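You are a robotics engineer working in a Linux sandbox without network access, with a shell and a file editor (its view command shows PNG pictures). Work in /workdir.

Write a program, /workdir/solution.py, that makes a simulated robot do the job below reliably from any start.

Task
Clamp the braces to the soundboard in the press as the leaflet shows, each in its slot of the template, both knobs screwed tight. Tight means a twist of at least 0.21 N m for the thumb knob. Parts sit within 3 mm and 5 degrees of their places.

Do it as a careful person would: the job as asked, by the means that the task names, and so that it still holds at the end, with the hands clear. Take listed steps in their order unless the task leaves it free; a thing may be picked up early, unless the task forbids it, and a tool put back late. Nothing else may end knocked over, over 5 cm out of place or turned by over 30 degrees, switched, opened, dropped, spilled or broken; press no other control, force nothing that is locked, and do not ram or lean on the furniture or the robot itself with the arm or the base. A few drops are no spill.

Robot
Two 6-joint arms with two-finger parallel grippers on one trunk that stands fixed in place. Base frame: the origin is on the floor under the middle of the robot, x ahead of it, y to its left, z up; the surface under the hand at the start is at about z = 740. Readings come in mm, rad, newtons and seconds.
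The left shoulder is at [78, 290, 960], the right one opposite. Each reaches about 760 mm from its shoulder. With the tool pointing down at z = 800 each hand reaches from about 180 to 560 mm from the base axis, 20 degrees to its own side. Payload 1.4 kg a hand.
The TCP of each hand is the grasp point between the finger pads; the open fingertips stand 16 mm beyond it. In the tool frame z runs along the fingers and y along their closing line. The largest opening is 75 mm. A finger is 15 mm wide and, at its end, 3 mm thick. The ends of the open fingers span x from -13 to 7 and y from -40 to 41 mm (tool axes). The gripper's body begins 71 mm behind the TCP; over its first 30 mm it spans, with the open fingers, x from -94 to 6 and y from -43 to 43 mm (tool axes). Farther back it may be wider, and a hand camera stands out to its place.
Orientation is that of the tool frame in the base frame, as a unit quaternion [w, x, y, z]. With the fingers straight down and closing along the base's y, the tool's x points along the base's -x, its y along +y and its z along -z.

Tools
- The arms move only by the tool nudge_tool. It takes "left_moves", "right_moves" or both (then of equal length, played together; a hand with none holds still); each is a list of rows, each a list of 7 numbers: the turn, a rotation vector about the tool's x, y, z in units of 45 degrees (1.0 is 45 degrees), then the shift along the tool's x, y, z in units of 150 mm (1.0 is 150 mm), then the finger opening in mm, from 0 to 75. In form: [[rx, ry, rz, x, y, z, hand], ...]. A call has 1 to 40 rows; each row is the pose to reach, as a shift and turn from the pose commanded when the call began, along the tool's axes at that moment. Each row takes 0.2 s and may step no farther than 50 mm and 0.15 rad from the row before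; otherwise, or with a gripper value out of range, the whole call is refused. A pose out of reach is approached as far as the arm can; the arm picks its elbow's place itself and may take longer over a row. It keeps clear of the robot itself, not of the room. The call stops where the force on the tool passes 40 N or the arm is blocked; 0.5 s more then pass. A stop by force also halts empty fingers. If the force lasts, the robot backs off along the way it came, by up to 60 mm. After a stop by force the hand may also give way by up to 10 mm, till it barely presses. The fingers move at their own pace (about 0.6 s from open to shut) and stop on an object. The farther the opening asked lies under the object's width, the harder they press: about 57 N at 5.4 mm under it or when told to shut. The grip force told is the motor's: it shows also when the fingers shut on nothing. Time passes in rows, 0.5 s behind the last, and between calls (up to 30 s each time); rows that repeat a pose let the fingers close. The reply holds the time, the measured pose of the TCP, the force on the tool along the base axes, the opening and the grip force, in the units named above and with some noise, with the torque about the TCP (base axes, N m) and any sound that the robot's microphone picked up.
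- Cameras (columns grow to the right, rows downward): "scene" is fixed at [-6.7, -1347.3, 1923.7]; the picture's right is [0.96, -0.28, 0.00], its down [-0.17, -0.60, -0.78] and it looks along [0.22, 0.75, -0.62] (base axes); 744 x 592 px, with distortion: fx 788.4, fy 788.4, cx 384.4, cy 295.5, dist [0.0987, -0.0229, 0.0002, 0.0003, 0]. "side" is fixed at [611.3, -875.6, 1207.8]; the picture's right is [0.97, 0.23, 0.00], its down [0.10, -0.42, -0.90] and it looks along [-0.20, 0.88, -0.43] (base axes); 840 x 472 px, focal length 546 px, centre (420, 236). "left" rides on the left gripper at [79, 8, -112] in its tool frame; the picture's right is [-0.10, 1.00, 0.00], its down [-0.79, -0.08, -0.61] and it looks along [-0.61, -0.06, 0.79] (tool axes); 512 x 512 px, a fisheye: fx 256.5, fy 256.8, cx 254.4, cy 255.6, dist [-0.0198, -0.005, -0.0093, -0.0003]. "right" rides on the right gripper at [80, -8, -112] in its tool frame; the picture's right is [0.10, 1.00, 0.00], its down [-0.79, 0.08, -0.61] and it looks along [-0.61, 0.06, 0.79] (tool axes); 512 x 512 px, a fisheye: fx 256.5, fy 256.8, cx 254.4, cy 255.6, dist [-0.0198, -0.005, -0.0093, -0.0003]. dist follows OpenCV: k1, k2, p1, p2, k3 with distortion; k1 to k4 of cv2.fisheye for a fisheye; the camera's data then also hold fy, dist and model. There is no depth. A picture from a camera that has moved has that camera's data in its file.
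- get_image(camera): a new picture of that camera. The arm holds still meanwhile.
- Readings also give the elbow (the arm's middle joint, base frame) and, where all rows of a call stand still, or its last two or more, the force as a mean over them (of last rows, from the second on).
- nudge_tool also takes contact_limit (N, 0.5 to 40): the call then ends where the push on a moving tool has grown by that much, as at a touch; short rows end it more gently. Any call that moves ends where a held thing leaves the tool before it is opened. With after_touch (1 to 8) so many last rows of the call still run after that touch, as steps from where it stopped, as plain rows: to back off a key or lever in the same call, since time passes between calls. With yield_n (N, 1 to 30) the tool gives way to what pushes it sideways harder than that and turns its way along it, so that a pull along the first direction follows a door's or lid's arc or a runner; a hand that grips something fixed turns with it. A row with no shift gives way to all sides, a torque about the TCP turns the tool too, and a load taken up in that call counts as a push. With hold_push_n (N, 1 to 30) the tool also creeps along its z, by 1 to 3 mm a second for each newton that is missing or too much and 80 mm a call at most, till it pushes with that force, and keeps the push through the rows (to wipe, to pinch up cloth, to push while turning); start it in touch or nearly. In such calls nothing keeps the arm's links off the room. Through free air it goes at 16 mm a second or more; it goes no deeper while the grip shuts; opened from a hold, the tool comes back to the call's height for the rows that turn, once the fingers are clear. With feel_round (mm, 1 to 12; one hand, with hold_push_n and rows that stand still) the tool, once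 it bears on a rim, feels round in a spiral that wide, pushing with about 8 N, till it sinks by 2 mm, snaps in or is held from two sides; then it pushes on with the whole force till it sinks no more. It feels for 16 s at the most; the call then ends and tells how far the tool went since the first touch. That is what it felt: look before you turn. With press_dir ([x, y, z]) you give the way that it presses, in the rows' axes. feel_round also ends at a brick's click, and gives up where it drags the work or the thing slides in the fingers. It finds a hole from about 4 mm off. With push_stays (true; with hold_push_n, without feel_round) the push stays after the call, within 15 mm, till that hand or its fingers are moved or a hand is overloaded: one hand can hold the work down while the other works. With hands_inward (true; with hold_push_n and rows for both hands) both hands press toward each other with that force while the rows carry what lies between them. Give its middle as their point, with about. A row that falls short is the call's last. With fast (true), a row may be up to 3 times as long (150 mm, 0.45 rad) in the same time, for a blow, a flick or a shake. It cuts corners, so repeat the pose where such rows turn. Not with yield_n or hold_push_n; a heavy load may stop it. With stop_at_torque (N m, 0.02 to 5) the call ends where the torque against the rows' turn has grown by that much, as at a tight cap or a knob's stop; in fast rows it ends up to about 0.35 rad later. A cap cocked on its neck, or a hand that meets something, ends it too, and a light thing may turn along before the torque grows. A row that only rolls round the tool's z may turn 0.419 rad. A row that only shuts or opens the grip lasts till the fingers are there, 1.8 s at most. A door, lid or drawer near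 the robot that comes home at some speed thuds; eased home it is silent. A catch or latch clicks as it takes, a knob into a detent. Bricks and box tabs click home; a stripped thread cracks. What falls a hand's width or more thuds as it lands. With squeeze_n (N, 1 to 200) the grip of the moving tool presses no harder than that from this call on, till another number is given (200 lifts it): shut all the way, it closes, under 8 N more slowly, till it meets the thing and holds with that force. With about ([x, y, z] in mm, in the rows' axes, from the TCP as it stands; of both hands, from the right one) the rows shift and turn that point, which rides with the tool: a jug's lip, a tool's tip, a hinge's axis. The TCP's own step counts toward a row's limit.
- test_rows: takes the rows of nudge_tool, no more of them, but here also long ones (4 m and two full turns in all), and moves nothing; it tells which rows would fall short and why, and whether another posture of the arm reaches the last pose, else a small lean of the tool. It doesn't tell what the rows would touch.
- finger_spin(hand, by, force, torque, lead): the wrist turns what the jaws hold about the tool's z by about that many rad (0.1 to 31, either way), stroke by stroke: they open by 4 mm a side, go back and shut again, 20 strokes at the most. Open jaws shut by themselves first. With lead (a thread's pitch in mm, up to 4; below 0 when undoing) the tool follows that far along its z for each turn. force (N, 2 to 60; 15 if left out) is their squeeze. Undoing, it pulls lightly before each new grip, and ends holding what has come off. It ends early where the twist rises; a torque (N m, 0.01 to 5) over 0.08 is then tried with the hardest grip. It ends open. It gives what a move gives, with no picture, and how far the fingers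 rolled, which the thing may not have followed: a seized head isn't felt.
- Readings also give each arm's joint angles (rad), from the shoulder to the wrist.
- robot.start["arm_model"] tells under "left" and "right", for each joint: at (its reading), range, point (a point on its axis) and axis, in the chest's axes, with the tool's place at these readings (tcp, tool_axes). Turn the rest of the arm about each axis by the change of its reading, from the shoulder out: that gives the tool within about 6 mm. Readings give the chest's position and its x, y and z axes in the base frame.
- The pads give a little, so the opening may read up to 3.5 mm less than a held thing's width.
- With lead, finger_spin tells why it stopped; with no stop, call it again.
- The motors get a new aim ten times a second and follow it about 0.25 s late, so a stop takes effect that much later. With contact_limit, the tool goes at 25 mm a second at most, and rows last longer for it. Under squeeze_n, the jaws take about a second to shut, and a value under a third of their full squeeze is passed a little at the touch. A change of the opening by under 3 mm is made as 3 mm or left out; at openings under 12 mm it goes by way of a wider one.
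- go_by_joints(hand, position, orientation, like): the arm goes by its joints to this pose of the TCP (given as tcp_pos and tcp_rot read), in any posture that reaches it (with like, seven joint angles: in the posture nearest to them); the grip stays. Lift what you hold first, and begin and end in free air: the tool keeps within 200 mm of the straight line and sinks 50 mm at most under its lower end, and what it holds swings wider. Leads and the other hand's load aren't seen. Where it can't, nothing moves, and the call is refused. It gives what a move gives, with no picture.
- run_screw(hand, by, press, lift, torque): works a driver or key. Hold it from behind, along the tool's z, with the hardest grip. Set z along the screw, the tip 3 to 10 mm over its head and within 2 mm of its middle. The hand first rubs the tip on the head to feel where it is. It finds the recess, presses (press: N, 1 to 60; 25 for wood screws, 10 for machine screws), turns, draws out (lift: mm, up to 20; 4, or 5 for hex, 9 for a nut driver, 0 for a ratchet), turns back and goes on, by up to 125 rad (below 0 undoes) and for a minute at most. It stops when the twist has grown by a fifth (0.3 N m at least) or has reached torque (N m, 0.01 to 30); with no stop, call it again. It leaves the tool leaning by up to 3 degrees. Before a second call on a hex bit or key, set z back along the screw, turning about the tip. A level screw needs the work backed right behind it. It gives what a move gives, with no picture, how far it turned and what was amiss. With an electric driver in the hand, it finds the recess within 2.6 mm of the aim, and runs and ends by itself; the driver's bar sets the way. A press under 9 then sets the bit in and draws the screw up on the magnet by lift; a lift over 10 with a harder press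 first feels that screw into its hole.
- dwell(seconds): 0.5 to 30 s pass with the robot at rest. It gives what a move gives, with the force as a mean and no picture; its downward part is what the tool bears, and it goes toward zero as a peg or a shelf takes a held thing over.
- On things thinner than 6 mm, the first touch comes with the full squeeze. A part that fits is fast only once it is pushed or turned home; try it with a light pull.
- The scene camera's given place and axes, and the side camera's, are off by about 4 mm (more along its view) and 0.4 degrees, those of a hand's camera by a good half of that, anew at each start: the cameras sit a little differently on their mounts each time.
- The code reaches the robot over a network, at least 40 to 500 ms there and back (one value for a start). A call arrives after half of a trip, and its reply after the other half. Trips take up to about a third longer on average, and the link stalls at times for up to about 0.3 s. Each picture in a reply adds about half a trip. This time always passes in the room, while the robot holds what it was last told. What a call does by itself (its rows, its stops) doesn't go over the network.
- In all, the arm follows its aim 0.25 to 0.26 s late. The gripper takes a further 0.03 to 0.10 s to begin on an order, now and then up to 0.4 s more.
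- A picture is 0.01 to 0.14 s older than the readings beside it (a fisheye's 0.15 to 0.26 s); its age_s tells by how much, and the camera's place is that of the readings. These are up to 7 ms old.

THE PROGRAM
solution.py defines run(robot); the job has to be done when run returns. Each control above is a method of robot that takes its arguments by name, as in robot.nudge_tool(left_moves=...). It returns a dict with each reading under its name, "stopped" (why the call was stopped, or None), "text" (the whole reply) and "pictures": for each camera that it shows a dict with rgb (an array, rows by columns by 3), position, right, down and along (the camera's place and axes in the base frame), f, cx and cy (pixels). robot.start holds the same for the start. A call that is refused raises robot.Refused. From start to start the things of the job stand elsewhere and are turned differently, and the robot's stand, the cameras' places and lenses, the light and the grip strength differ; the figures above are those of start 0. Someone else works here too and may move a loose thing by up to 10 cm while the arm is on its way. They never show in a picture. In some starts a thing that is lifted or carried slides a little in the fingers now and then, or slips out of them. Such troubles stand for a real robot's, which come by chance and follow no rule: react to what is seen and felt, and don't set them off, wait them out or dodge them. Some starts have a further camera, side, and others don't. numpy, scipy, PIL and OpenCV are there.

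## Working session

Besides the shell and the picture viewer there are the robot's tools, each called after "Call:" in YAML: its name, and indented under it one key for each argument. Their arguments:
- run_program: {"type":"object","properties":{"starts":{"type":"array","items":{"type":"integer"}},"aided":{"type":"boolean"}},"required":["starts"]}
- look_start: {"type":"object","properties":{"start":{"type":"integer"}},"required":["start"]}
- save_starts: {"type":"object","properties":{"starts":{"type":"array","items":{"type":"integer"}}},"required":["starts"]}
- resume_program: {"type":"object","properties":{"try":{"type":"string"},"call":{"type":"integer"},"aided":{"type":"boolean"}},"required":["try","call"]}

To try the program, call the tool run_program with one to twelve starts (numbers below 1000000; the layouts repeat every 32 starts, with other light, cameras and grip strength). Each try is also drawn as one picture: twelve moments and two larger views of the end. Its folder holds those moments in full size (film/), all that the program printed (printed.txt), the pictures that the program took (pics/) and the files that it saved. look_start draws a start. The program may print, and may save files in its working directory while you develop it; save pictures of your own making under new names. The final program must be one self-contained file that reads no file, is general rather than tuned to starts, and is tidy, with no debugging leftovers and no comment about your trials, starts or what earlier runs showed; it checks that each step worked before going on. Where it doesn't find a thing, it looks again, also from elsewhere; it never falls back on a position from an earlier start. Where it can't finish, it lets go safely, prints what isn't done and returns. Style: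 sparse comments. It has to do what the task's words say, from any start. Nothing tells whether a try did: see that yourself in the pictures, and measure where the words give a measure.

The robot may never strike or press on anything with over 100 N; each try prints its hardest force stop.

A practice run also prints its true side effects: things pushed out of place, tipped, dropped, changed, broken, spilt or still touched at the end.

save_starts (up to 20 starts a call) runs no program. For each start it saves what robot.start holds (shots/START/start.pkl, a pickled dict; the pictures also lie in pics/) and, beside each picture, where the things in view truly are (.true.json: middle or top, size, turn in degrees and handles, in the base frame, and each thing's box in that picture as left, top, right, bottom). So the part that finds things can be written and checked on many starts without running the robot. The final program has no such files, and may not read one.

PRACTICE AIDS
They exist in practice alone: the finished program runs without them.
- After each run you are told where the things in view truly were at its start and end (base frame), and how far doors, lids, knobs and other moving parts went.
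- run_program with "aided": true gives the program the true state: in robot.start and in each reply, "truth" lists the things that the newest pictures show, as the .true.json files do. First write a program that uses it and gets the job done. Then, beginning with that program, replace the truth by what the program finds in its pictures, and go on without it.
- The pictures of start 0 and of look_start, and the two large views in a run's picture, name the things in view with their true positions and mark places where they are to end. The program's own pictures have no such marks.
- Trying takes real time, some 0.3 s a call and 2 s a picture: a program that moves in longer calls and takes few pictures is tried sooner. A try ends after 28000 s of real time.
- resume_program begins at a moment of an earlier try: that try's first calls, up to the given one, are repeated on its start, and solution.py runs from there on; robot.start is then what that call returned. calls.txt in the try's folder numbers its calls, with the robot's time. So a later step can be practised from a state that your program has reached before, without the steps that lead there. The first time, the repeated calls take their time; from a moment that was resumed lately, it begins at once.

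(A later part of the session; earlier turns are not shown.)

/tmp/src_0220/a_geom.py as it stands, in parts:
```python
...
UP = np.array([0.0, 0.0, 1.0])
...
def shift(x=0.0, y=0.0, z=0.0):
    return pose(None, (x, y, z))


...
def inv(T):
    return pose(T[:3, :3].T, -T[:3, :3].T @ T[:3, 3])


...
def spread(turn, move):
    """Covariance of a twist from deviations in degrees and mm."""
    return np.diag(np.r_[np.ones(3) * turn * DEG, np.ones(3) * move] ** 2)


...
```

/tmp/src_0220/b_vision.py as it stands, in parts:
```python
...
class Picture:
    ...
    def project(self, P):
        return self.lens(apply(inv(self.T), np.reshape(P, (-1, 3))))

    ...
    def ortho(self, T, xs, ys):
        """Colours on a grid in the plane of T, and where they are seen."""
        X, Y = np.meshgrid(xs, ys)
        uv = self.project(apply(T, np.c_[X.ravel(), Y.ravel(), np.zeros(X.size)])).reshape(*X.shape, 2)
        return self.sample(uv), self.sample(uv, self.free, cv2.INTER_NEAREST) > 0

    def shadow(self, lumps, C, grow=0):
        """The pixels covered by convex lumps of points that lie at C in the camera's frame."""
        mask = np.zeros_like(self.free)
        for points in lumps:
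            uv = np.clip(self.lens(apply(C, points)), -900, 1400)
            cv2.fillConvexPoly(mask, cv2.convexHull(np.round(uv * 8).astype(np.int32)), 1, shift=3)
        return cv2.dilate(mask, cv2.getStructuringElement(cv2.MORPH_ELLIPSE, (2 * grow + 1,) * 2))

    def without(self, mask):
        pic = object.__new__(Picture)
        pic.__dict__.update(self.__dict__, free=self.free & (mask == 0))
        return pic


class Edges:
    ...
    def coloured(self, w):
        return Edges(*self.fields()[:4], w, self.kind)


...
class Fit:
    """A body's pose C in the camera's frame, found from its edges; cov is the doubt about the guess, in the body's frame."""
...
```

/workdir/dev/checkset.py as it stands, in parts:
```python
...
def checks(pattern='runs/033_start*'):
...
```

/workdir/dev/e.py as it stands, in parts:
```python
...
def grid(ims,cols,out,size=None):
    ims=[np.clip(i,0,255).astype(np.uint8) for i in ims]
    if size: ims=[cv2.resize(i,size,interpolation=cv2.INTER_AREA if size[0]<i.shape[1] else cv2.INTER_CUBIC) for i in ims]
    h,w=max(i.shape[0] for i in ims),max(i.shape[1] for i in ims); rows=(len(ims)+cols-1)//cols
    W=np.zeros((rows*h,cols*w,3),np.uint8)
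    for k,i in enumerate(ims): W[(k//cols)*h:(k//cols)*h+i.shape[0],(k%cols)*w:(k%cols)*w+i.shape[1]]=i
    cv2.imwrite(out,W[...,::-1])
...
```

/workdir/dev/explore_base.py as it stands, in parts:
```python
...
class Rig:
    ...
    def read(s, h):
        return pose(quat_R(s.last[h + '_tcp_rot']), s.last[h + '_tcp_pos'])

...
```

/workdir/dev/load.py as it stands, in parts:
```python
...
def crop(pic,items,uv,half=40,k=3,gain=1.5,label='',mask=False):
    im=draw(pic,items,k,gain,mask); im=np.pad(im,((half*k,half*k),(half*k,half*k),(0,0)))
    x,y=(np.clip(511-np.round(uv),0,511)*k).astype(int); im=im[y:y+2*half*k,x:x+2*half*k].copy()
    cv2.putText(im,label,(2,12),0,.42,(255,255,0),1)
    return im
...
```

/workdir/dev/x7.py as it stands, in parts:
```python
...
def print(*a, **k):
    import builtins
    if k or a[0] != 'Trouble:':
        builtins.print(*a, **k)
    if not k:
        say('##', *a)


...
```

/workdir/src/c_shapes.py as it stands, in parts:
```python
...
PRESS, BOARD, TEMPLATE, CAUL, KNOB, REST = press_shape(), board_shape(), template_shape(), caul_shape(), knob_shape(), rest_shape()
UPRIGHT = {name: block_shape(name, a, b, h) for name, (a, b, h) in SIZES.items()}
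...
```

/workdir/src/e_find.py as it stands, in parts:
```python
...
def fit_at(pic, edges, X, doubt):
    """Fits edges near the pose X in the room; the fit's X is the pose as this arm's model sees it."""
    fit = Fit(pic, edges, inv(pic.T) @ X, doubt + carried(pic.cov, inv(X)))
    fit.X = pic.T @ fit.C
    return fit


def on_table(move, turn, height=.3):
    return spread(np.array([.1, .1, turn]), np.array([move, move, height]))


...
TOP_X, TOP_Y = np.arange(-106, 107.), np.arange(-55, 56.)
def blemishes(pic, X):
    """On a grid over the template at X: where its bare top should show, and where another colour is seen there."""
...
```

```bash
cd /workdir && cat src/i_job.py
```

```text
# The job

HALF_TURN = flat(yaw=np.pi)
CUES = {BOARD: wooden, TEMPLATE: orange, CAUL: wooden}


class Job(Hands):

    def __init__(self, robot):
        super().__init__(robot)
        self.plates, self.scanned, self.work = {}, set(), None

    def nearer(self, point):
        return self.arm('left' if point[1] > 0 else 'right')

    def survey(self):
        x, y = self.press.X[:2, 3]
        for hand, shape in (('right', TEMPLATE), ('left', BOARD)):
            if shape not in self.plates:
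                places = [(x + ahead, y + SIDE[hand] * aside) for aside in (280, 420) for ahead in (-70, -200, 50)]
                pic, fit = self.find(self.arm(hand), shape, TABLE + 24, CUES[shape], places)
                self.learn(pic, fit, TABLE + 24)
                self.plates[shape] = Thing(shape, levelled(fit.X, TABLE + 24))
                self.things += [self.plates[shape], Thing(REST, levelled(fit.X, TABLE))]
        pic, fit = self.find(self.nearer((x, y)), CAUL, TABLE, wooden, [(x - 185, y), (x - 185, y + 80), (x - 185, y - 80)])
        self.plates[CAUL] = Thing(CAUL, levelled(fit.X, TABLE))
        self.things.append(self.plates[CAUL])

    def look_for(self, name, count):
        """Scans new places till so many of these parts are known; while none is, it scans them all again from other sides."""
        side = 1 if name == KNOB.name else -1
        places = [(x, y * side) for y in (250, 500, 50, -250, -500) for x in (330, 500, 670)[::1 if y % 100 else -1]]
        for turn in (0, 45, -45):
            for place in places:
                if sum(t.trust > .58 for t in self.loose(name)) < count and place not in self.scanned:
                    self.scan(self.nearer(place), place, turn=turn)
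                    self.scanned.add(place)
            if self.loose(name):
                return
            self.scanned, count = set(), 1
        raise Trouble(f'no {name} is to be seen')

    def inspect(self, thing):
        """Takes a close look at a small part; gives it as it is now seen."""
        self.work = thing
        self.things.remove(thing)
        for turn in (0, 40):
            near = [t for t in self.scan(self.nearer(thing.X[:3, 3]), thing.X[:3, 3], 200, 0, turn) if t.shape.name == thing.shape.name]
            if near:
                return min(near, key=lambda t: apart(t.X, thing.X))
        raise Trouble(f'the {thing.shape.name} is not where it was')

    def choose(self, name, count, targets):
        """The loose part of this name that is handiest for the targets."""
        def cost(thing):
            move = best_move(self.models, UPRIGHT.get(name, KNOB).grasps, thing.X, targets, self.boxes([thing]), 20, 1.0)
            return (move.cost if move else 20) + 5 * (thing.trust < .58) + 30 * (thing.shape in LYING.values())

        astray = [t for t in self.loose(name) if self.on_press(t.X)]
        if astray:
            return astray[0]
        self.look_for(name, count - sum(t.shape.name == name for t in self.stack))
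        return self.inspect(min(self.loose(name), key=cost))

    def fetch(self, thing, targets, rise):
        """Takes a thing by a grasp that suits one of the targets, putting it down on the way where that helps."""
        self.work = thing
        for stops in range(4):
            boxes = self.boxes([thing])
            move = direct = best_move(self.models, thing.shape.grasps, thing.X, targets, boxes, rise, 1.0)
            if not direct or direct.cost > 3 + 2 * stops:
                spots = [thing.X @ shift(-30)] if thing.shape is BOARD else self.spots(thing) if thing.shape in SMALL else []
                detour = spots and best_detour(self.models, thing.shape, thing.X, spots, targets, boxes, rise)
                if detour and (not direct or detour.cost + 1 + 2 * stops < direct.cost):
                    move = detour
            if not move:
                break
            arm = self.arm(move.hand)
            if not self.on_press(thing.X):
                thing.origin = thing.X
            self.take(arm, thing, move.grasp)
            if move is direct:
                return arm, move.to
            self.put(arm, move.to)
        raise Trouble(f'the {thing.shape.name} cannot be reached')

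    def lay_plate(self, shape, z):
        thing, home = self.plates[shape], self.press.X @ shift(z=z)
        targets = [home] + [home @ HALF_TURN] * (shape is CAUL)
        X = min(targets, key=lambda T: abs(yaw_of(inv(T) @ thing.X)))
        off = apply(inv(X) @ thing.X, HOLES) - HOLES
        if np.abs(off[:, :2]).max() < 3 and off[:, 2].max() + z < STUD_TOP - 5:
            move = best_move(self.models, shape.grasps, thing.X, [X], self.boxes([thing]), 10, 1.0)
            if not move:
                raise Trouble(f'the {shape.name} cannot be reached')
            arm = self.arm(move.hand)
            self.take(arm, thing, move.grasp, 0)
            press = self.over(arm, self.press)
        else:
            arm, X = self.fetch(thing, targets, STUD_TOP + 8 - z)
            press = self.onto_studs(arm, inv(home) @ X)
        turn = inv(home) @ X
        self.slide_down(arm, turn, press, z + thing.grasp.proud)
        self.let_go(arm, X, 9)
        if self.proud(arm, thing, self.press, shift(z=z) @ turn, (0, SHANK_TOP - z)).max() > 4.3:
            raise Trouble(f'the {shape.name} hangs on the studs')
        self.settled(thing, X)

    def settled(self, thing, X):
        thing.X, self.work = X, None
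        self.stack.append(thing)

    def stand_up(self, thing):
        """Rolls a brace that lies on its side, held by its ends, so far that it comes to stand on its foot when let go."""
        spots = self.spots(thing)

        def rolled(way):
            return [spot @ shift(z=8.6) @ pose(rx(way * 77 * DEG)) @ shift(z=-thing.shape.top / 2) for spot in spots]

        arm, X = self.fetch(thing, rolled(1) + rolled(-1), 20)
        foot = foot_side(*self.sighting, thing.shape)
        if foot * X[2, 1] > 0:
            self.put(arm, thing.origin)
            arm, X = self.fetch(thing, rolled(-foot), 20)
        self.put(arm, X)
        thing.X = levelled(X, TABLE)
        return self.inspect(thing)

    def set_brace(self, name, slot):
        template = self.plates[TEMPLATE]
        targets = [template.X @ slot, template.X @ slot @ HALF_TURN]
        thing = self.choose(name, len(SLOTS[name]), targets)
        while thing.shape is not UPRIGHT[name]:
            thing = self.stand_up(thing)
        arm, X = self.fetch(thing, targets, 20)
        place = inv(template.X) @ X
        self.insert(arm, template, place, TEMPLATE.top)
        self.let_go(arm, X, 8)
        if self.proud(arm, thing, template, place, (0, 4)).max() > 2.2:
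            raise Trouble(f'the {name} is not down in its slot')
        self.settled(thing, X)

    def start_knob(self, x):
        targets = [self.press.X @ flat(x, 0, THREAD_TOP, yaw) for yaw in np.arange(0, 360, 15) * DEG]
        middle = (self.press.X[0, 3] - 190, 0)
        if middle not in self.scanned:
            self.scan(self.arm('left'), middle)
            self.scanned.add(middle)
        thing = self.choose(KNOB.name, 2, targets)
        arm, X = self.fetch(thing, targets, 20)
        place = inv(self.press.X) @ X
        self.insert(arm, self.press, place, STUD_TOP - THREAD_TOP)
        self.let_go(arm, X, 10)
        if self.proud(arm, thing, self.press, place, (0,)).mean() > 6:
            raise Trouble('the knob is not on its stud')
        thing.turns, thing.idle, thing.tight = 0, [.08], False
        self.settled(thing, X)

    def tighten(self, x):
        """Screws the knob on this stud down, stroke by stroke, till the twist tells that it is tight."""
        place = shift(x, 0, CAUL_TOP)
        knob = min(self.stack, key=lambda t: apart(t.X, self.press.X @ place))
        seat = (self.press.X @ place)[:3, 3]
        hand, grasp, start, end = best_sweep(self.models, seat, self.boxes([knob, self.press]))
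        arm = self.arm(hand)
        arm.opening = grasp.opening
        self.travel(arm, arm.model.solve(shift(z=30) @ flat(*seat, start) @ grasp.G))
        seat = (self.base_in(arm.look(), self.press) @ place)[:3, 3]
        ready = flat(*seat, start) @ grasp.G
        arm.follow(arm.line(ready), .3)
        squeeze = 22
        while True:
            arm.settle(ready, 1.5, tries=2)
            arm.grip(0, squeeze_n=squeeze)
            if not 25 < arm.width < 35:
                raise Trouble('the fingers missed the knob')
            knob.turns += (start - end) / (2 * np.pi)
            step = 4 * DEG if knob.tight else 15 * DEG if knob.turns > 5.1 else start - end
            most = self.turn_knob(arm, seat, grasp, start, end, step, knob.idle)
            knob.tight = most > .17
            if most >= TIGHT:
                break
            if knob.turns > 14:
                raise Trouble('the knob does not get tight')
            squeeze = min(squeeze + 6 * knob.tight, 50)
        arm.rise(30)
        if self.proud(arm, knob, self.press, place, (0,)).mean() > 3:
            raise Trouble('the knob is tight before it is down')

    def find_again(self, thing):
        """Looks for a thing around the place where it was last."""
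        point = thing.X[:3, 3]
        if thing.shape in SMALL:
            if self.on_press(thing.X) and thing in self.things:
                return
            self.things = [t for t in self.things if t is not thing]
            self.scan(self.nearer(point), point)
            return
        if thing not in self.things:
            self.things.append(thing)
        loose = spread(np.array([3, 3, 2]), np.array([4, 4, 8]))
        for step in ((0, 0), (-70, 0), (0, 90), (0, -90), (70, 0)):
            pic = self.view(self.nearer(point), np.r_[point[:2] + step, TABLE + 24], 340, 10)
            starts = [thing.X] + [X for z in (TABLE, TABLE + 24) for X in guesses(pic, thing.shape, z, CUES[thing.shape], 3)]
            fits = [fit_at(pic, thing.shape.edges, X, loose) for X in starts]
            fit = max(fits, key=lambda f: f.good * f.share)
            if fit.share > .55 and fit.good > len(thing.shape.edges.P) / 8:
                thing.X = fit.X
                return
        raise Trouble(f'the {thing.shape.name} is not to be seen')

    def spot_for(self, arm):
        """A handy place on the mat for the small part that this arm holds."""
        thing, spots = arm.held, self.spots(arm.held)
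        costs = efforts([arm.model], [thing.grasp], [*spots, thing.origin])[0, :-1, 0] + [apart(X, arm.tool()) / 300 for X in spots]
        free = (spots[k] for k in np.argsort(costs) if np.isfinite(costs[k]) and hand_clear(spots[k] @ thing.grasp.G, thing.grasp.opening, self.boxes()))
        return next(free, thing.origin)

    def free_hand(self):
        """Lifts the hand clear and puts down what it still holds."""
        arm = self.arms[self.busy]
        if arm.held and not arm.holds():
            arm.held.X, arm.held = arm.tool() @ arm.held.X, None
        if not arm.held:
            arm.grip(max(arm.opening, arm.width + 8))
        arm.rise(45)
        arm.anchor()
        if arm.held:
            self.put(arm, self.spot_for(arm) if arm.held.shape in SMALL else arm.held.origin)

    def recover(self):
        self.free_hand()
        if self.work:
            self.find_again(self.work)
            self.work = None

    def steps(self):
        yield 'finding the press', self.find_press, ()
        yield 'finding the plates', self.survey, ()
        yield 'the soundboard', self.lay_plate, (BOARD, 0)
        yield 'the template', self.lay_plate, (TEMPLATE, BOARD.top)
        for name, slots in SLOTS.items():
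            for k, slot in enumerate(slots, 1):
                yield f'{name} {k}', self.set_brace, (name, slot)
        yield 'the caul', self.lay_plate, (CAUL, 18)
        for words, x in (('left', STUD), ('right', -STUD)):
            yield f'putting on the {words} knob', self.start_knob, (x,)
        for words, x in (('tightening the left', STUD), ('tightening the right', -STUD), ('rechecking the left', STUD)):
            yield f'{words} knob', self.tighten, (x,)

    def attempt(self, step, args, refused):
        for trial in range(6):
            try:
                if trial:
                    self.recover()
                step(*args)
                return True
            except (Trouble, refused) as trouble:
                print('Trouble:', trouble)
        return False

    def withdraw(self):
        self.free_hand()
        self.park(self.arms[self.busy])


def run(robot):
    job = Job(robot)
    steps = list(job.steps())
    while steps and job.attempt(*steps[0][1:], robot.Refused):
        steps.pop(0)
    job.attempt(job.withdraw, (), robot.Refused)
    print('Not done: ' + ', '.join(words for words, _, _ in steps) if steps else 'The braces are clamped and both knobs are tight.')
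```

```bash
cd /workdir && cat dev/hook.py dev/x7.py dev/x10.py dev/tr.sh dev/load.py dev/checkset.py; cat /tmp/s.py; cat dev/sub.py; ls dev
```

```text
import pickle, time, os, copy, traceback
np.set_printoptions(precision=2, suppress=True, linewidth=170)
REC = {'pics': [], 'calls': [], 'notes': []}
_look, _note = Arm.look, Arm.note
NOW = {'t': 0.0, 'call': 0, 'reply': None}


def say(*a):
    with open('log.txt', 'a') as f:
        print(f"[{NOW['t']:.0f}s c{NOW['call']} p{len(REC['pics']) - 1}]", *a, file=f)


def look_(self):
    pic = _look(self)
    REC['pics'].append(dict(hand=self.hand, q=pic.q, T=pic.T, cov=pic.cov, width=self.width, mount=self.model.mount, eye=self.model.eye(),
                            f=pic.f, c=pic.c, k=pic.k, t=NOW['t'], call=NOW['call'], fits=[], truth=NOW.get('truth')))
    pic.rec = REC['pics'][-1]
    return pic


def note_(self, reply):
    _note(self, reply)
    NOW['t'], NOW['reply'] = reply['t'], reply
    REC['calls'].append((self.hand, reply['t'], self.q.copy(), getattr(self, 'aim', self.q).copy(), self.width, reply[self.hand + '_force'], reply[self.hand + '_ft_torque'], NOW['call'], self.model.tool(self.q)))
    for line in reply.get('text', '').split('\n'):
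        if 'sound' in line or 'heard' in line:
            say(line)


Arm.look, Arm.note = look_, note_
_fit = Fit.__init__


def fit_(self, pic, E, guess, cov, reach=None):
    _fit(self, pic, E, guess, cov, reach)
    if hasattr(pic, 'rec'):
        pic.rec['fits'].append(dict(E=len(E.P), top=round(float(E.P[:, 2].max()), 1), guess=guess, cov=cov, C=self.C, good=self.good, share=self.share))


Fit.__init__ = fit_


class Counted:
    def __init__(self, robot):
        self.robot, self.start, self.Refused = robot, robot.start, robot.Refused

    def __getattr__(self, name):
        f = getattr(self.robot, name)

        def call(**kw):
            r = f(**kw)
            NOW['call'] += 1
            if 'truth' in r:
                NOW['truth'] = r['truth']
            return r
        return call


def dump():
    pickle.dump(REC, open('rec.pkl', 'wb'))


def freeze(o, memo):
    if isinstance(o, Shape):
        return ('@shape', o.name, o.top)
    if isinstance(o, Counted):
        return ('@robot',)
    if isinstance(o, (list, tuple)):
        return type(o)(freeze(v, memo) for v in o)
    if isinstance(o, dict):
        return {freeze(k, memo): freeze(v, memo) for k, v in o.items()}
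    if type(o).__name__ in globals() and hasattr(o, '__dict__'):
        if id(o) in memo:
            return ('@ref', id(o))
        memo.add(id(o))
        return ('@obj', id(o), type(o).__name__, freeze(o.__dict__, memo))
    return o


def thaw(o, memo, robot):
    if isinstance(o, tuple) and o and isinstance(o[0], str) and o[0][:1] == '@':
        if o[0] == '@shape':
            return next(s for s in [v for v in globals().values() if isinstance(v, Shape)] + [*UPRIGHT.values(), *LYING.values()] if (s.name, s.top) == o[1:])
        if o[0] == '@robot':
            return robot
        if o[0] == '@ref':
            return memo[o[1]]
        memo[o[1]] = new = object.__new__(globals()[o[2]])
        new.__dict__.update(thaw(o[3], memo, robot))
        return new
    if isinstance(o, (list, tuple)):
        return type(o)(thaw(v, memo, robot) for v in o)
    if isinstance(o, dict):
        return {thaw(k, memo, robot): thaw(v, memo, robot) for k, v in o.items()}
    return o


def checkpoint(b, name):
    pickle.dump((NOW['call'], freeze(b, set())), open(f'ck_{name}.pkl', 'wb'))
    pass


def restored(robot, cls):
    robot = Counted(robot)
    if 'STATE' not in globals():
        return cls(robot), True
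    import base64, zlib
    NOW['call'], state = pickle.loads(zlib.decompress(base64.b64decode(STATE)))
    b = thaw(state, {}, robot)
    b.__class__ = cls
    return b, False


_send = Arm.send
REC['sends'] = []


def send_(self, aims, pace=1.0, **options):
    before, aim = self.q.copy(), self.aim.copy()
    try:
        return _send(self, aims, pace, **options)
    finally:
        r = NOW['reply']
        REC['sends'].append(dict(hand=self.hand, q0=before, aim0=aim, aims=np.clip(aims, Q_MIN, Q_MAX), q=self.q.copy(), pace=pace, call=NOW['call'], t=NOW['t'],
                                 held=self.held.shape.name if self.held else None, F=r[self.hand + '_force'], M=r[self.hand + '_ft_torque'], opt=options))


Arm.send = send_


def traced(cls, name, after):
    f = getattr(cls, name)

    def g(self, *a, **k):
        c = NOW['call']
        r = f(self, *a, **k)
        after(self, r, NOW['call'] - c, *a, **k)
        return r
    setattr(cls, name, g)


def _heights(self, r, n, arm, level, keys):
    say('   keys', r.ravel(), 'shares', [round(f['share'], 2) for f in REC['pics'][-1]['fits']])


traced(Hands, 'offsets', _heights)
traced(Arm, 'mend', lambda self, r, n, measure, within, tries: within < .6 and say('   mend', n, measure()[0]))
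traced(Hands, 'take', lambda self, r, n, arm, thing, grasp, *a: say('took', f'@{arm.tool()[0, 3]:.0f},{arm.tool()[1, 3]:.0f} lean {np.linalg.norm(rvec(grasp.A[:3, :3] @ grasp.G[:3, :3].T)) / DEG:.0f}', thing.shape.name, arm.hand, 'tilt', grasp.tilt, apply(grasp.G, [2, 0, 14]), 'span', round(grasp.span, 1), 'width', round(arm.width, 1), 'calls', n))

traced(Bench, 'scan', lambda self, r, n, arm, point, *a, **k: say('scan', np.round(point[:2]), [f"{t.shape.name[:4]}{t.shape.top}@{t.X[0, 3]:.0f},{t.X[1, 3]:.0f} {t.trust:.2f}" for t in r]))

_rub = Hands.rub


def rub_(self, arm, seat, offsets, enough):
    out, r = [str((inv(seat) @ arm.tool() @ arm.held.X)[:3, 3].round(1)) + ':'] * bool(len(offsets)), False
    for o in offsets:
        r = _rub(self, arm, seat, [o], enough)
        out.append(str((inv(seat) @ arm.tool() @ arm.held.X)[:3, 3].round(1)))
        if r:
            break
    out and say('   rub', r, *out)
    return r


Hands.rub = rub_


def truth_of(name):
    return [(np.round(t['centre']).astype(int).tolist(), round(t['yaw']), round(t['tilt'])) for t in NOW.get('truth') or [] if name in t['name'] and 'rest' not in t['name']]


traced(Hands, 'proud', lambda self, r, n, arm, thing, *a: say('proud', thing.shape.name, r, [round(f['share'], 2) for f in REC['pics'][-1]['fits']], [t for t in truth_of(thing.shape.name) if t[0][2] > 758]))
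traced(Hands, 'turn_knob', lambda self, r, n, arm, seat, grasp, start, end, step, idle: say('   stroke', arm.hand, grasp.tilt, round(start / DEG), round(end / DEG), f'most {r:.2f} idle {np.median(idle):.2f} calls {n}'))
traced(Job, 'find_again', lambda self, r, n, thing: say('again', thing.shape.name, untwist(thing.X), truth_of(thing.shape.name)))


def print(*a, **k):
    import builtins
    if k or a[0] != 'Trouble:':
        builtins.print(*a, **k)
    if not k:
        say('##', *a)


def run(robot):
    b, fresh = restored(robot, Job)
    for key, value in dict(scanned=set(), work=None, idle={}, done=0).items():
        b.__dict__.setdefault(key, value)
    for t in b.things:
        t.__dict__.setdefault('origin', t.X)
    b.done = globals().get('FIRST', b.done)
    steps = list(b.steps())[:globals().get('LAST', 99)]
    t0 = time.time()
    try:
        while b.done < len(steps) and b.attempt(*steps[b.done][1:], robot.Refused):
            b.done += 1
            say('done', steps[b.done - 1][0], f'real {time.time() - t0:.0f}')
            checkpoint(b, str(b.done))
        b.attempt(b.withdraw, (), robot.Refused)
        print('left:', [s[0] for s in steps[b.done:]][:1], f'real {time.time() - t0:.0f}')
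    except Exception:
        say(traceback.format_exc()[-900:])
        print('crash')
    finally:
        dump()


_sound = Hands.sound


def sound_(self, arm, base, beside):
    before = arm.held.X[:3, 3].copy()
    _sound(self, arm, base, beside)
    say('   sound', arm.held.X[:3, 3] - before)


Hands.sound = sound_
traced(Job, 'stand_up', lambda self, r, n, thing: say('stood', r.shape.top, truth_of(thing.shape.name)))
traced(Hands, 'put', lambda self, r, n, arm, X: say('put', untwist(X)))
_foot = foot_side


def foot_side(pic, fit, shape):
    r = _foot(pic, fit, shape)
    say('   foot', r, 'eye', inv(fit.C)[:3, 3], [round(f['share'], 2) for f in pic.rec['fits']], round(yaw_of(fit.X) / DEG), [t for t in truth_of(shape.name) if t[2] > 45])
    return r


RNG = np.random.default_rng(int(time.time()))


def check_views(self, arm, X, tag, name):
    side = SIDE[arm.hand]
    for tilt, lean in ((20, 0), (25, np.clip(.6 * (-45 * side - bearing(arm.hand, X[:3, 3]) / DEG), -25, 25))):
        self.view(arm, X[:3, 3] + UP * 7, 215, tilt, 0, lean)
        REC['pics'][-1].update(tag=tag, name=name, X=X, template=self.plates[TEMPLATE].X, truth=NOW.get('truth'), stack=[(t.shape.name, t.X) for t in self.stack])
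    say('check', tag, [t for t in truth_of(name) if t[0][2] > 758])


def set_brace(self, name, slot):
    template = self.plates[TEMPLATE]
    targets = [template.X @ slot, template.X @ slot @ HALF_TURN]
    thing = self.choose(name, len(SLOTS[name]), targets)
    while thing.shape is not UPRIGHT[name]:
        thing = self.stand_up(thing)
    arm, X = self.fetch(thing, targets, 20)
    if RNG.random() < .6 and not hasattr(thing, 'misplaced'):
        thing.misplaced = True
        self.put(arm, X @ flat(RNG.uniform(-6, 6), RNG.choice([-1, 1]) * RNG.uniform(1.5, 7), 7, RNG.uniform(-5, 5) * DEG))
        check_views(self, arm, X, 'top', name)
        self.take(arm, thing, thing.grasp)
    place = inv(template.X) @ X
    self.insert(arm, template, place, TEMPLATE.top)
    self.let_go(arm, X, 8)
    arm.grip(75)
    check_views(self, arm, X, 'in', name)
    self.settled(thing, X)


Job.set_brace = set_brace
LAST = 10
#!/bin/bash
# troubles of a run, with repeats folded
for d in /workdir/runs/$1_start*; do echo "== $(basename $d) $(grep -c . $d/log.txt) lines"; grep -E "##|Error|File" $d/log.txt | sed -e 's/## Trouble: //' -e 's/; the commanded pose.*//' -e 's/the \(left\|right\) arm was stopped: //' | awk '{k=$0; sub(/^\[[^]]*\] /,"",k); if(k==last){n++} else {if(n)printf " (+%d)",n; if(NR>1)printf "\n"; printf "  %s",substr($0,1,150); n=0}; last=k} END{if(n)printf " (+%d)",n; printf "\n"}'; done
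exec(open('/workdir/dev/e.py').read().replace('__file__','"/workdir/dev/e.py"'))
def load(run):
    R=pickle.load(open(f'/workdir/runs/{run}/rec.pkl','rb'))
    files=[f for f in sorted(glob.glob(f'/workdir/runs/{run}/pics/*.png'),key=lambda f:int(os.path.basename(f).split('_')[0])) if not os.path.basename(f).startswith('000') and ('left' in f or 'right' in f)]
    def get(i):
        m=R['pics'][i]
        f=files[i-len(R['pics'])]
        pic=Picture(dict(rgb=cv2.imread(f)[...,::-1],f=m['f'][0],fy=m['f'][1],cx=m['c'][0],cy=m['c'][1],dist=m['k']))
        pic.T,pic.cov,pic.q,pic.hand,pic.meta=m['T'],m['cov'],m['q'],m['hand'],m
        return pic.without(pic.shadow(finger_lumps(m['width'])+BODY,inv(m['mount']),2))
    return R,get
def truth(start):
    out={}
    for f in glob.glob(f'/workdir/shots/{start%32}/pics/*.true.json'):
        d=json.load(open(f))
        for t in (d['things'] if isinstance(d,dict) and 'things' in d else d):
            out[json.dumps({k:v for k,v in t.items() if 'box' not in k},sort_keys=True)]=t
    return list(out.values())
def crop(pic,items,uv,half=40,k=3,gain=1.5,label='',mask=False):
    im=draw(pic,items,k,gain,mask); im=np.pad(im,((half*k,half*k),(half*k,half*k),(0,0)))
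    x,y=(np.clip(511-np.round(uv),0,511)*k).astype(int); im=im[y:y+2*half*k,x:x+2*half*k].copy()
    cv2.putText(im,label,(2,12),0,.42,(255,255,0),1)
    return im
def shapes_by_len():
    return {len(s.edges.P):s for s in [PRESS,BOARD,TEMPLATE,CAUL,KNOB,*LYING.values(),*UPRIGHT.values()]}
def shown(get,i,k=2,only=None,gain=1.4):
    pic=get(i); S=shapes_by_len()
    return draw(pic,[(S[f['E']].edges.coloured((0,0,0)),f['C']) for f in pic.meta['fits'] if f['E'] in S and (only is None or S[f['E']] in only)],k,gain,label=str(i))
def calls(R,a,b,X=None):
    for c in R['calls']:
        if a<=c[7]<=b:
            T=c[8] if X is None else inv(X)@c[8]
            print(c[7],f'{c[1]:.1f}',apply(T,[2,0,14]).round(1),f'w{c[4]:.1f}','F',np.array(c[5]),'M',np.array(c[6]),'lag',((c[3]-c[2])/DEG).round(1))
def held_view(run,ids,half=60,k=4,both=False):
    R,get=load(run); S=shapes_by_len(); out=[]
    for i in ids:
        pic=get(i); F=pic.meta['fits']
        items=[(S[f['E']].edges.coloured((0,0,0)),f['C']) for f in F]
        out.append(crop(pic,items if both else items[:1],pic.lens(F[0]['C'][None,:3,3])[0],half,k,1.4,f'{run[4:]} {i}'))
    return out
exec(open('/workdir/dev/load.py').read())
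def checks(pattern='runs/033_start*'):
    for d in sorted(glob.glob(pattern)):
        R,get=load(d[5:])
        for i,p in enumerate(R['pics']):
            if 'tag' in p:
                c=[t for t in p['truth'] or [] if t['name']==p['name']]
                T=[t for t in p['truth'] if t['name']=='orange template'][0]
                off=np.array(T['centre'][:2])-p['template'][:2,3]
                t=min(c,key=lambda t:np.linalg.norm(np.array(t['centre'][:2])-off-p['X'][:2,3]))
                yield d[5:],i,p,get,t
exec(open('/workdir/dev/checkset.py').read())
ims=[];L={}
for k,(run,i,p,get,t) in enumerate(checks()):
    pic=get(i); T=p['template']; shape=UPRIGHT[p['name']]
    def cover(pic,items,grow=2):
        for s,X in items: pic=pic.without(pic.shadow(s.lumps,inv(pic.T)@X,grow))
        return pic
    others=[(UPRIGHT[n],X) for n,X in p['stack'] if n in UPRIGHT]
    fit=fit_at(cover(pic,others+[(shape,p['X'])]),TEMPLATE.edges,T,on_table(.5,.2))
    pic.T=T@inv(fit.X)@pic.T
    pic=cover(pic,others)
    bare,odd=blemishes(pic,T)
    def sil(grow):
        above=[P+UP*np.maximum(0,7-P[:,2:]) for P in shape.lumps]
        return ~pic.without(pic.shadow(above,inv(pic.T)@p['X'],grow)).ortho(T@shift(z=7),TOP_X,TOP_Y)[1]
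    fill=odd[sil(0)&bare].mean(); spill=(odd&~sil(2)).sum()
    ok=t['centre'][2]==774 and t['tilt']==0
    L.setdefault((ok,k%2),[]).append(f"{p['name'][0]}{fill:.2f}/{spill}")
    if k%2 and (ok and spill>10 or not ok and len(ims)<8): ims.append(cv2.resize(np.dstack([odd*255,sil(0)*120,bare*120]).astype(np.uint8),None,fx=2,fy=2,interpolation=0))
for k in sorted(L): print(k,' '.join(L[k]))
grid(ims,3,'/tmp/v.png')
def sub(f,a,b,n=1):
    s=open('/workdir/src/'+f).read(); assert s.count(a)>=1,(f,a); assert n==0 or s.count(a)==n,(f,a,s.count(a)); open('/workdir/src/'+f,'w').write(s.replace(a,b))
def swap(f,name,new):
    import re
    s=open('/workdir/src/'+f).read()
    m=re.search(r'^( *)(def|class) '+name+r'\b.*\n(?:(?:\1 +.*)?\n)*',s,re.M); assert m,name
    old=m.group(0); tail=old[len(old.rstrip('\n')):]
    open('/workdir/src/'+f,'w').write(s[:m.start()]+(new.strip('\n')+tail if new.strip() else '')+s[m.end():])
armdata.pkl
checkset.py
d.py
det.py
dett.py
e.py
ex1.py
ex2.py
ex3.py
ex4.py
explore_base.py
gt.py
heldset.py
hook.py
kin.py
lay.py
load.py
masks75.pkl
mount.pkl
parts_ba.pkl
pfit.py
plot.py
press_ba.pkl
src_before_knobs
sub.py
tr.sh
vis.py
x1.py
x10.py
x2.py
x3.py
x4.py
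x5.py
x6.py
x7.py
x8.py
x9.py
```

View /workdir/start0/pics/000_scene.png

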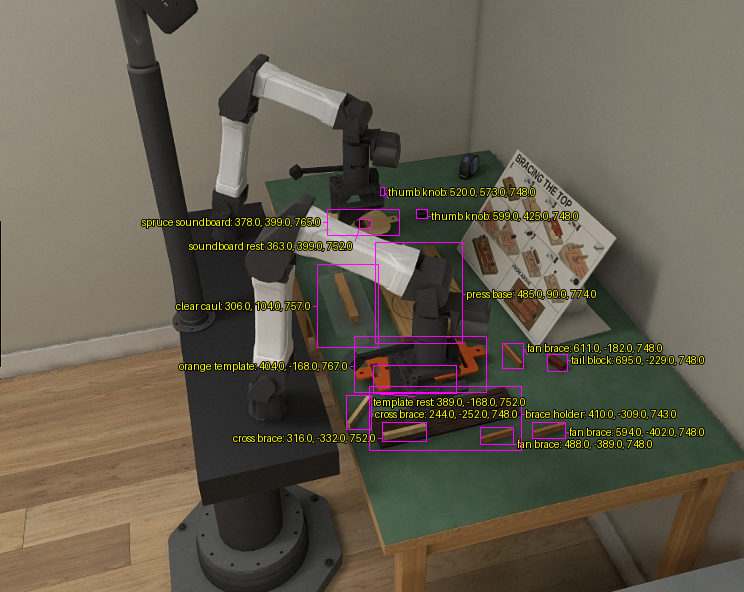

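```bash
cd /workdir && time python3 /tmp/s.py; cat dev/e.py dev/lay.py; ls runs | tr '\n' ' '
```

```text
(False, 0) c0.71/348 c0.79/616 f0.96/150 f0.95/459 c0.88/252 c0.70/708 f0.88/77 c0.20/830 f0.94/515 f0.84/127 c0.75/280 c0.95/331 c0.77/91 f0.93/475 t0.64/68
(False, 1) c0.66/211 c0.90/648 f0.98/138 f0.94/377 c0.97/55 c0.77/688 f0.87/47 c0.41/846 f0.94/534 f0.81/100 c0.81/281 c0.96/520 c0.79/119 f0.91/484 t0.71/53
(True, 0) c0.60/4 c0.38/0 c0.79/4 f0.79/0 f0.76/0 f0.55/0 c0.36/0 c0.78/3 c0.41/125 c0.77/5 f0.76/0 f0.59/1 f0.57/0 t0.12/21 c0.78/0 c0.26/0 c0.72/0 f0.70/0 f0.51/0 f0.50/0 t0.16/0
(True, 1) c0.75/6 c0.71/8 c0.89/4 f0.79/0 f0.77/0 f0.45/0 c0.74/0 c0.81/4 c0.61/12 c0.86/0 f0.70/0 f0.56/0 f0.47/0 t0.50/49 c0.79/0 c0.68/4 c0.77/0 f0.66/0 f0.53/0 f0.50/0 t0.39/0
import os,pickle,glob,json,time,copy
_root=os.path.dirname(os.path.dirname(os.path.abspath(__file__)))
for _f in sorted(glob.glob(_root+'/src/*.py')): exec(compile(open(_f).read(),_f,'exec'))
exec(open(_root+'/dev/plot.py').read())
np.set_printoptions(precision=2,suppress=True,linewidth=170)
def grid(ims,cols,out,size=None):
    ims=[np.clip(i,0,255).astype(np.uint8) for i in ims]
    if size: ims=[cv2.resize(i,size,interpolation=cv2.INTER_AREA if size[0]<i.shape[1] else cv2.INTER_CUBIC) for i in ims]
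    h,w=max(i.shape[0] for i in ims),max(i.shape[1] for i in ims); rows=(len(ims)+cols-1)//cols
    W=np.zeros((rows*h,cols*w,3),np.uint8)
    for k,i in enumerate(ims): W[(k//cols)*h:(k//cols)*h+i.shape[0],(k%cols)*w:(k%cols)*w+i.shape[1]]=i
    cv2.imwrite(out,W[...,::-1])
def draw(pic,items,k=2,gain=1.4,mask=False,label=''):
    im=pic.img*gain
    if mask: im=im*(.6+.4*pic.free[...,None])+(1-pic.free[...,None])*[0,0,50]
    im=cv2.resize(np.clip(im,0,255).astype(np.uint8),None,fx=k,fy=k,interpolation=cv2.INTER_CUBIC)
    for E,C in items:
        idx,uv,n,J=locate(pic,E,C)
        if not len(idx): continue
        off,st=find_edges(pic,uv,n,E.w[idx],E.kind[idx]==2,2)
        for p,o,f in zip(uv,off,st>3):
            cv2.circle(im,tuple(int(round(v*4)) for v in (p+.5)*k-.5),3,(0,255,0) if f and abs(o)<.8 else (255,0,255),-1,cv2.LINE_AA,2)
    im=im[::-1,::-1].copy()
    if label: cv2.putText(im,label,(5,18),0,.55,(255,255,0),2)
    return im
exec(open('/workdir/dev/load.py').read())
def layout(s):
    L={}
    for t in truth(s): L.setdefault(t['name'],{})[tuple(t['centre'])]=t
    L={k:list(v.values()) for k,v in L.items()}
    P={4:(585,40),7:(485,-60),8:(585,-10),9:(535,40),16:(535,-10),13:(585,-10)}
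    p=L['press base'][0]['centre'][:2] if 'press base' in L else P[s%32]
    out={'press':flat(*p,764,90*DEG)}
    for k,n in (('spruce soundboard','board'),('orange template','template')):
        t=L[k][0]; out[n]=flat(*t['centre'][:2],764,(t['yaw']+180)*DEG)
    t=L['clear caul'][0]; out['caul']=flat(*t['centre'][:2],740,t['yaw']*DEG)
    out['small']=[(k,flat(*t['centre'][:2],t['foot_top_z'][0],t['yaw']*DEG),t['tilt']) for k in ('cross brace','fan brace','tail block','thumb knob') for t in L[k]]
    t=L['brace holder'][0]; out['holder']=flat(*t['centre'][:2],740,(t['yaw']+90)*DEG)
    return out
003_start2 004_start2 004_start23 005_start23 006_start23 007_start0 007_start11 007_start12 007_start16 007_start20 007_start22 007_start24 007_start25 007_start26 007_start29 007_start5 007_start8 008_start0 008_start5 009_start0 009_start11 009_start5 010_start0 010_start22 010_start5 010_start8 011_start0 011_start5 011_start8 012_start0 012_start22 013_start0 014_start0 015_start0 016_start0 017_start0 018_start0 019_start0 020_start0 021_start0 022_start1 022_start10 022_start12 022_start15 022_start16 022_start19 022_start2 022_start3 022_start4 022_start6 022_start7 022_start9 023_start0 024_start10 024_start12 024_start13 024_start16 024_start19 024_start2 024_start20 024_start24 024_start25 024_start4 024_start5 024_start8 025_start16 025_start24 025_start25 026_start24 027_start24 028_start24 029_start24 030_start24 031_start10 031_start11 031_start12 031_start13 031_start16 031_start19 031_start2 031_start20 031_start25 031_start4 031_start5 031_start8 032_start2 033_start33 033_start36 033_start37 033_start40 033_start41 033_start45 033_start49 033_start50 033_start52 033_start56 033_start57 033_start59 
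real	0m2.421s
user	0m2.425s
sys	0m0.161s
```

View /tmp/v.png

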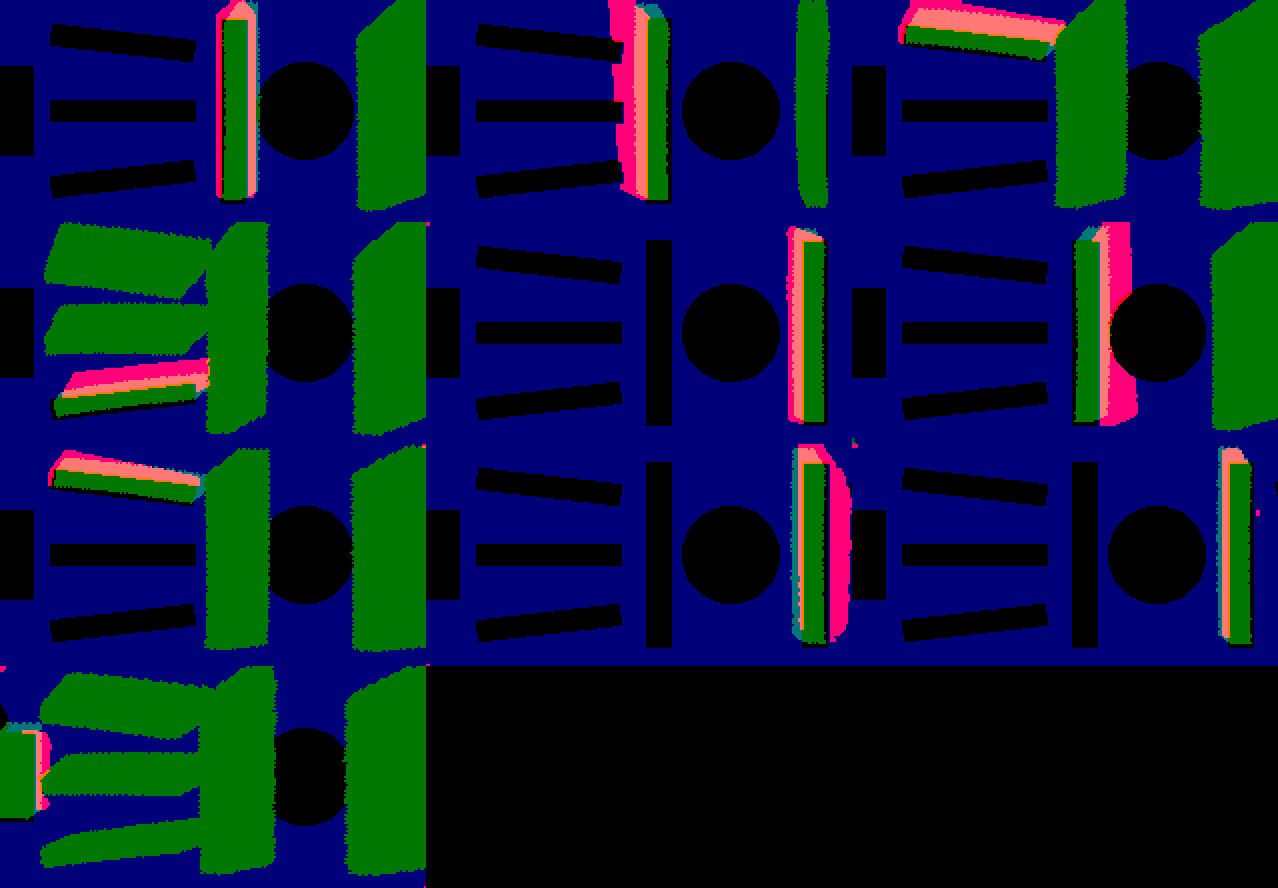

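```bash
cd /workdir && cat > /tmp/s2.py <<'E'
exec(open('/workdir/dev/checkset.py').read())
ims=[]
for k,(run,i,p,get,t) in enumerate(checks()):
    if p['name']!='tail block': continue
    pic=get(i); T=p['template']; shape=UPRIGHT[p['name']]
    def cover(pic,items,grow=2):
        for s,X in items: pic=pic.without(pic.shadow(s.lumps,inv(pic.T)@X,grow))
        return pic
    others=[(UPRIGHT[n],X) for n,X in p['stack'] if n in UPRIGHT]
    fit=fit_at(cover(pic,others+[(shape,p['X'])]),TEMPLATE.edges,T,on_table(.5,.2))
    pic.T=T@inv(fit.X)@pic.T
    ims.append(crop(pic,[(shape.edges.coloured((0,0,0)),inv(pic.T)@p['X'])],pic.project(p['X'][:3,3])[0],50,4,1.5,f"{run} {t['centre'][2]} {t['tilt']}"))
grid(ims,3,'/tmp/v.png')
E
python3 /tmp/s2.py
```

```text
(no output)
```

View /tmp/v.png

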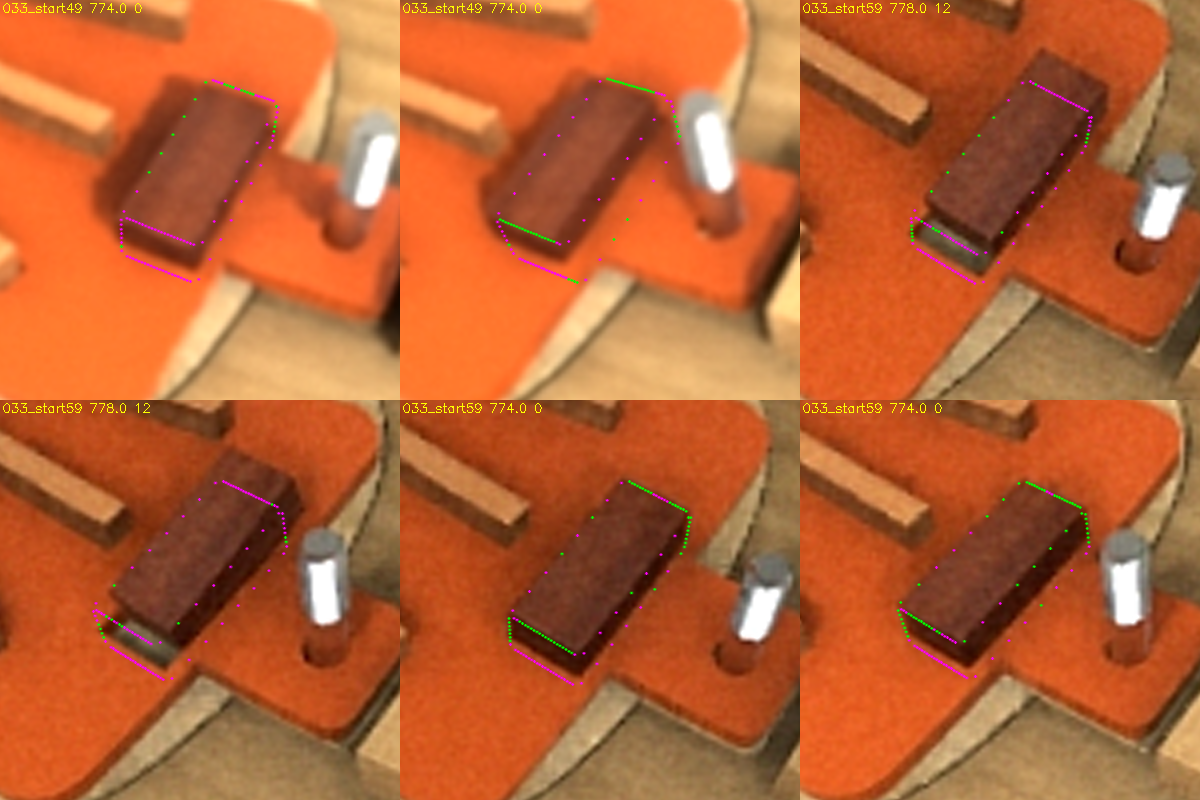

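```bash
cd /workdir && cat > /tmp/s.py <<'E'
exec(open('/workdir/dev/checkset.py').read())
ims=[];L={}
for k,(run,i,p,get,t) in enumerate(checks()):
    pic=get(i); T=p['template']; shape=UPRIGHT[p['name']]
    def cover(pic,items,grow=2):
        for s,X in items: pic=pic.without(pic.shadow(s.lumps,inv(pic.T)@X,grow))
        return pic
    others=[(UPRIGHT[n],X) for n,X in p['stack'] if n in UPRIGHT]
    fit=fit_at(cover(pic,others+[(shape,p['X'])]),TEMPLATE.edges,T,on_table(.5,.2))
    pic.T=T@inv(fit.X)@pic.T
    pic=cover(pic,others)
    bare,odd=blemishes(pic,T)
    above=[P+UP*np.maximum(0,7-P[:,2:]) for P in shape.lumps]
    whole=pic.without(0); whole.free=np.ones_like(pic.free)
    sil=~whole.without(pic.shadow(above,inv(pic.T)@p['X'],0)).ortho(T@shift(z=7),TOP_X,TOP_Y)[1]
    d=cv2.distanceTransform((~sil).astype(np.uint8),cv2.DIST_L2,5)
    fill=odd[sil&bare].mean()
    ok=t['centre'][2]==774 and t['tilt']==0
    # free edge fit
    E=shape.edges[shape.edges.P[:,2]>8].coloured((0,0,0))
    f=Fit(pic,E,inv(pic.T)@p['X'],spread(np.array([1,.3,.5]),np.array([.6,.6,.3])))
    L.setdefault((ok,k%2),[]).append(f"{p['name'][0]}{fill:.2f}/{(odd&(d>1.5)&(d<25)).sum()}/{(odd&(d>2.5)&(d<25)).sum()}/{(odd&(d>3.5)&(d<25)).sum()} s{f.share:.2f} T{fit.share:.2f} z{t['centre'][2]-774:.0f} t{t['tilt']:.0f}")
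for k in sorted(L): print(k,'\n   '.join(L[k]))
E
python3 /tmp/s.py
```

```text
(False, 0) c0.71/380/326/227 s0.52 T0.90 z3 t59
   c0.79/682/582/483 s0.15 T0.91 z7 t0
   f0.96/249/157/75 s0.04 T0.84 z7 t0
   f0.95/520/443/365 s0.50 T0.90 z7 t0
   c0.88/338/239/143 s0.48 T0.96 z3 t58
   c0.70/773/684/600 s0.48 T0.88 z7 t0
   f0.88/102/59/22 s0.15 T0.96 z4 t6
   c0.20/831/821/805 s0.21 T0.91 z7 t0
   f0.94/603/525/450 s0.26 T0.80 z7 t0
   f0.84/147/122/98 s0.50 T0.75 z7 t0
   c0.75/358/258/158 s0.58 T0.94 z3 t61
   c0.95/406/305/204 s0.20 T0.96 z7 t0
   c0.77/147/85/38 s0.39 T0.94 z4 t5
   f0.93/517/438/360 s0.30 T0.96 z7 t0
   t0.64/77/60/43 s0.47 T0.87 z4 t12
(False, 1) c0.66/288/194/96 s0.47 T0.85 z3 t59
   c0.90/743/643/546 s0.26 T0.93 z7 t0
   f0.98/222/129/61 s0.17 T0.88 z7 t0
   f0.94/434/361/289 s0.46 T0.83 z7 t0
   c0.97/140/39/5 s0.62 T0.97 z3 t58
   c0.77/757/671/590 s0.47 T0.88 z7 t0
   f0.87/74/33/9 s0.37 T0.93 z4 t6
   c0.41/859/841/813 s0.58 T0.94 z7 t0
   f0.94/634/562/490 s0.50 T0.85 z7 t0
   f0.81/108/95/75 s0.42 T0.79 z7 t0
   c0.81/362/261/161 s0.71 T0.94 z3 t61
   c0.96/611/510/411 s0.52 T0.96 z7 t0
   c0.79/173/115/69 s0.65 T0.97 z4 t5
   f0.91/526/445/365 s0.37 T0.94 z7 t0
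   t0.71/79/49/32 s0.22 T0.90 z4 t12
(True, 0) c0.60/0/0/0 s0.94 T0.91 z0 t0
   c0.38/0/0/0 s0.91 T0.95 z0 t0
   c0.79/1/0/0 s0.94 T0.92 z0 t0
   f0.79/0/0/0 s0.93 T0.85 z0 t0
   f0.76/0/0/0 s0.93 T0.88 z0 t0
   f0.55/0/0/0 s0.91 T0.91 z0 t0
   c0.36/0/0/0 s0.91 T0.98 z0 t0
   c0.78/4/0/0 s0.91 T0.88 z0 t0
   c0.41/125/125/125 s0.94 T0.93 z0 t0
   c0.77/8/1/0 s0.95 T0.83 z0 t0
   f0.76/2/0/0 s0.98 T0.80 z0 t0
   f0.59/2/0/0 s0.98 T0.77 z0 t0
   f0.57/0/0/0 s0.94 T0.72 z0 t0
   t0.12/31/21/10 s0.96 T0.73 z0 t0
   c0.78/0/0/0 s0.92 T0.93 z0 t0
   c0.26/0/0/0 s0.94 T0.97 z0 t0
   c0.72/0/0/0 s0.91 T0.94 z0 t0
   f0.70/0/0/0 s0.93 T0.96 z0 t0
   f0.51/0/0/0 s0.91 T0.95 z0 t0
   f0.50/0/0/0 s0.89 T0.87 z0 t0
   t0.16/0/0/0 s0.97 T0.91 z0 t0
(True, 1) c0.75/0/0/0 s1.00 T0.94 z0 t0
   c0.71/0/0/0 s0.92 T0.97 z0 t0
   c0.89/2/0/0 s0.94 T0.93 z0 t0
   f0.79/0/0/0 s0.95 T0.89 z0 t0
   f0.77/0/0/0 s0.93 T0.85 z0 t0
   f0.45/0/0/0 s0.83 T0.80 z0 t0
   c0.74/0/0/0 s0.95 T0.98 z0 t0
   c0.81/11/1/0 s0.95 T0.89 z0 t0
   c0.61/6/6/6 s0.92 T0.95 z0 t0
   c0.86/0/0/0 s0.94 T0.84 z0 t0
   f0.70/0/0/0 s0.88 T0.86 z0 t0
   f0.56/0/0/0 s0.82 T0.74 z0 t0
   f0.47/4/0/0 s0.76 T0.71 z0 t0
   t0.50/75/47/22 s0.60 T0.78 z0 t0
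   c0.79/1/0/0 s0.92 T0.95 z0 t0
   c0.68/0/0/0 s0.91 T0.96 z0 t0
   c0.77/0/0/0 s0.92 T0.98 z0 t0
   f0.66/1/0/0 s0.91 T0.95 z0 t0
   f0.53/0/0/0 s0.93 T0.96 z0 t0
   f0.50/1/0/0 s0.93 T0.84 z0 t0
   t0.39/0/0/0 s0.91 T0.93 z0 t0
```

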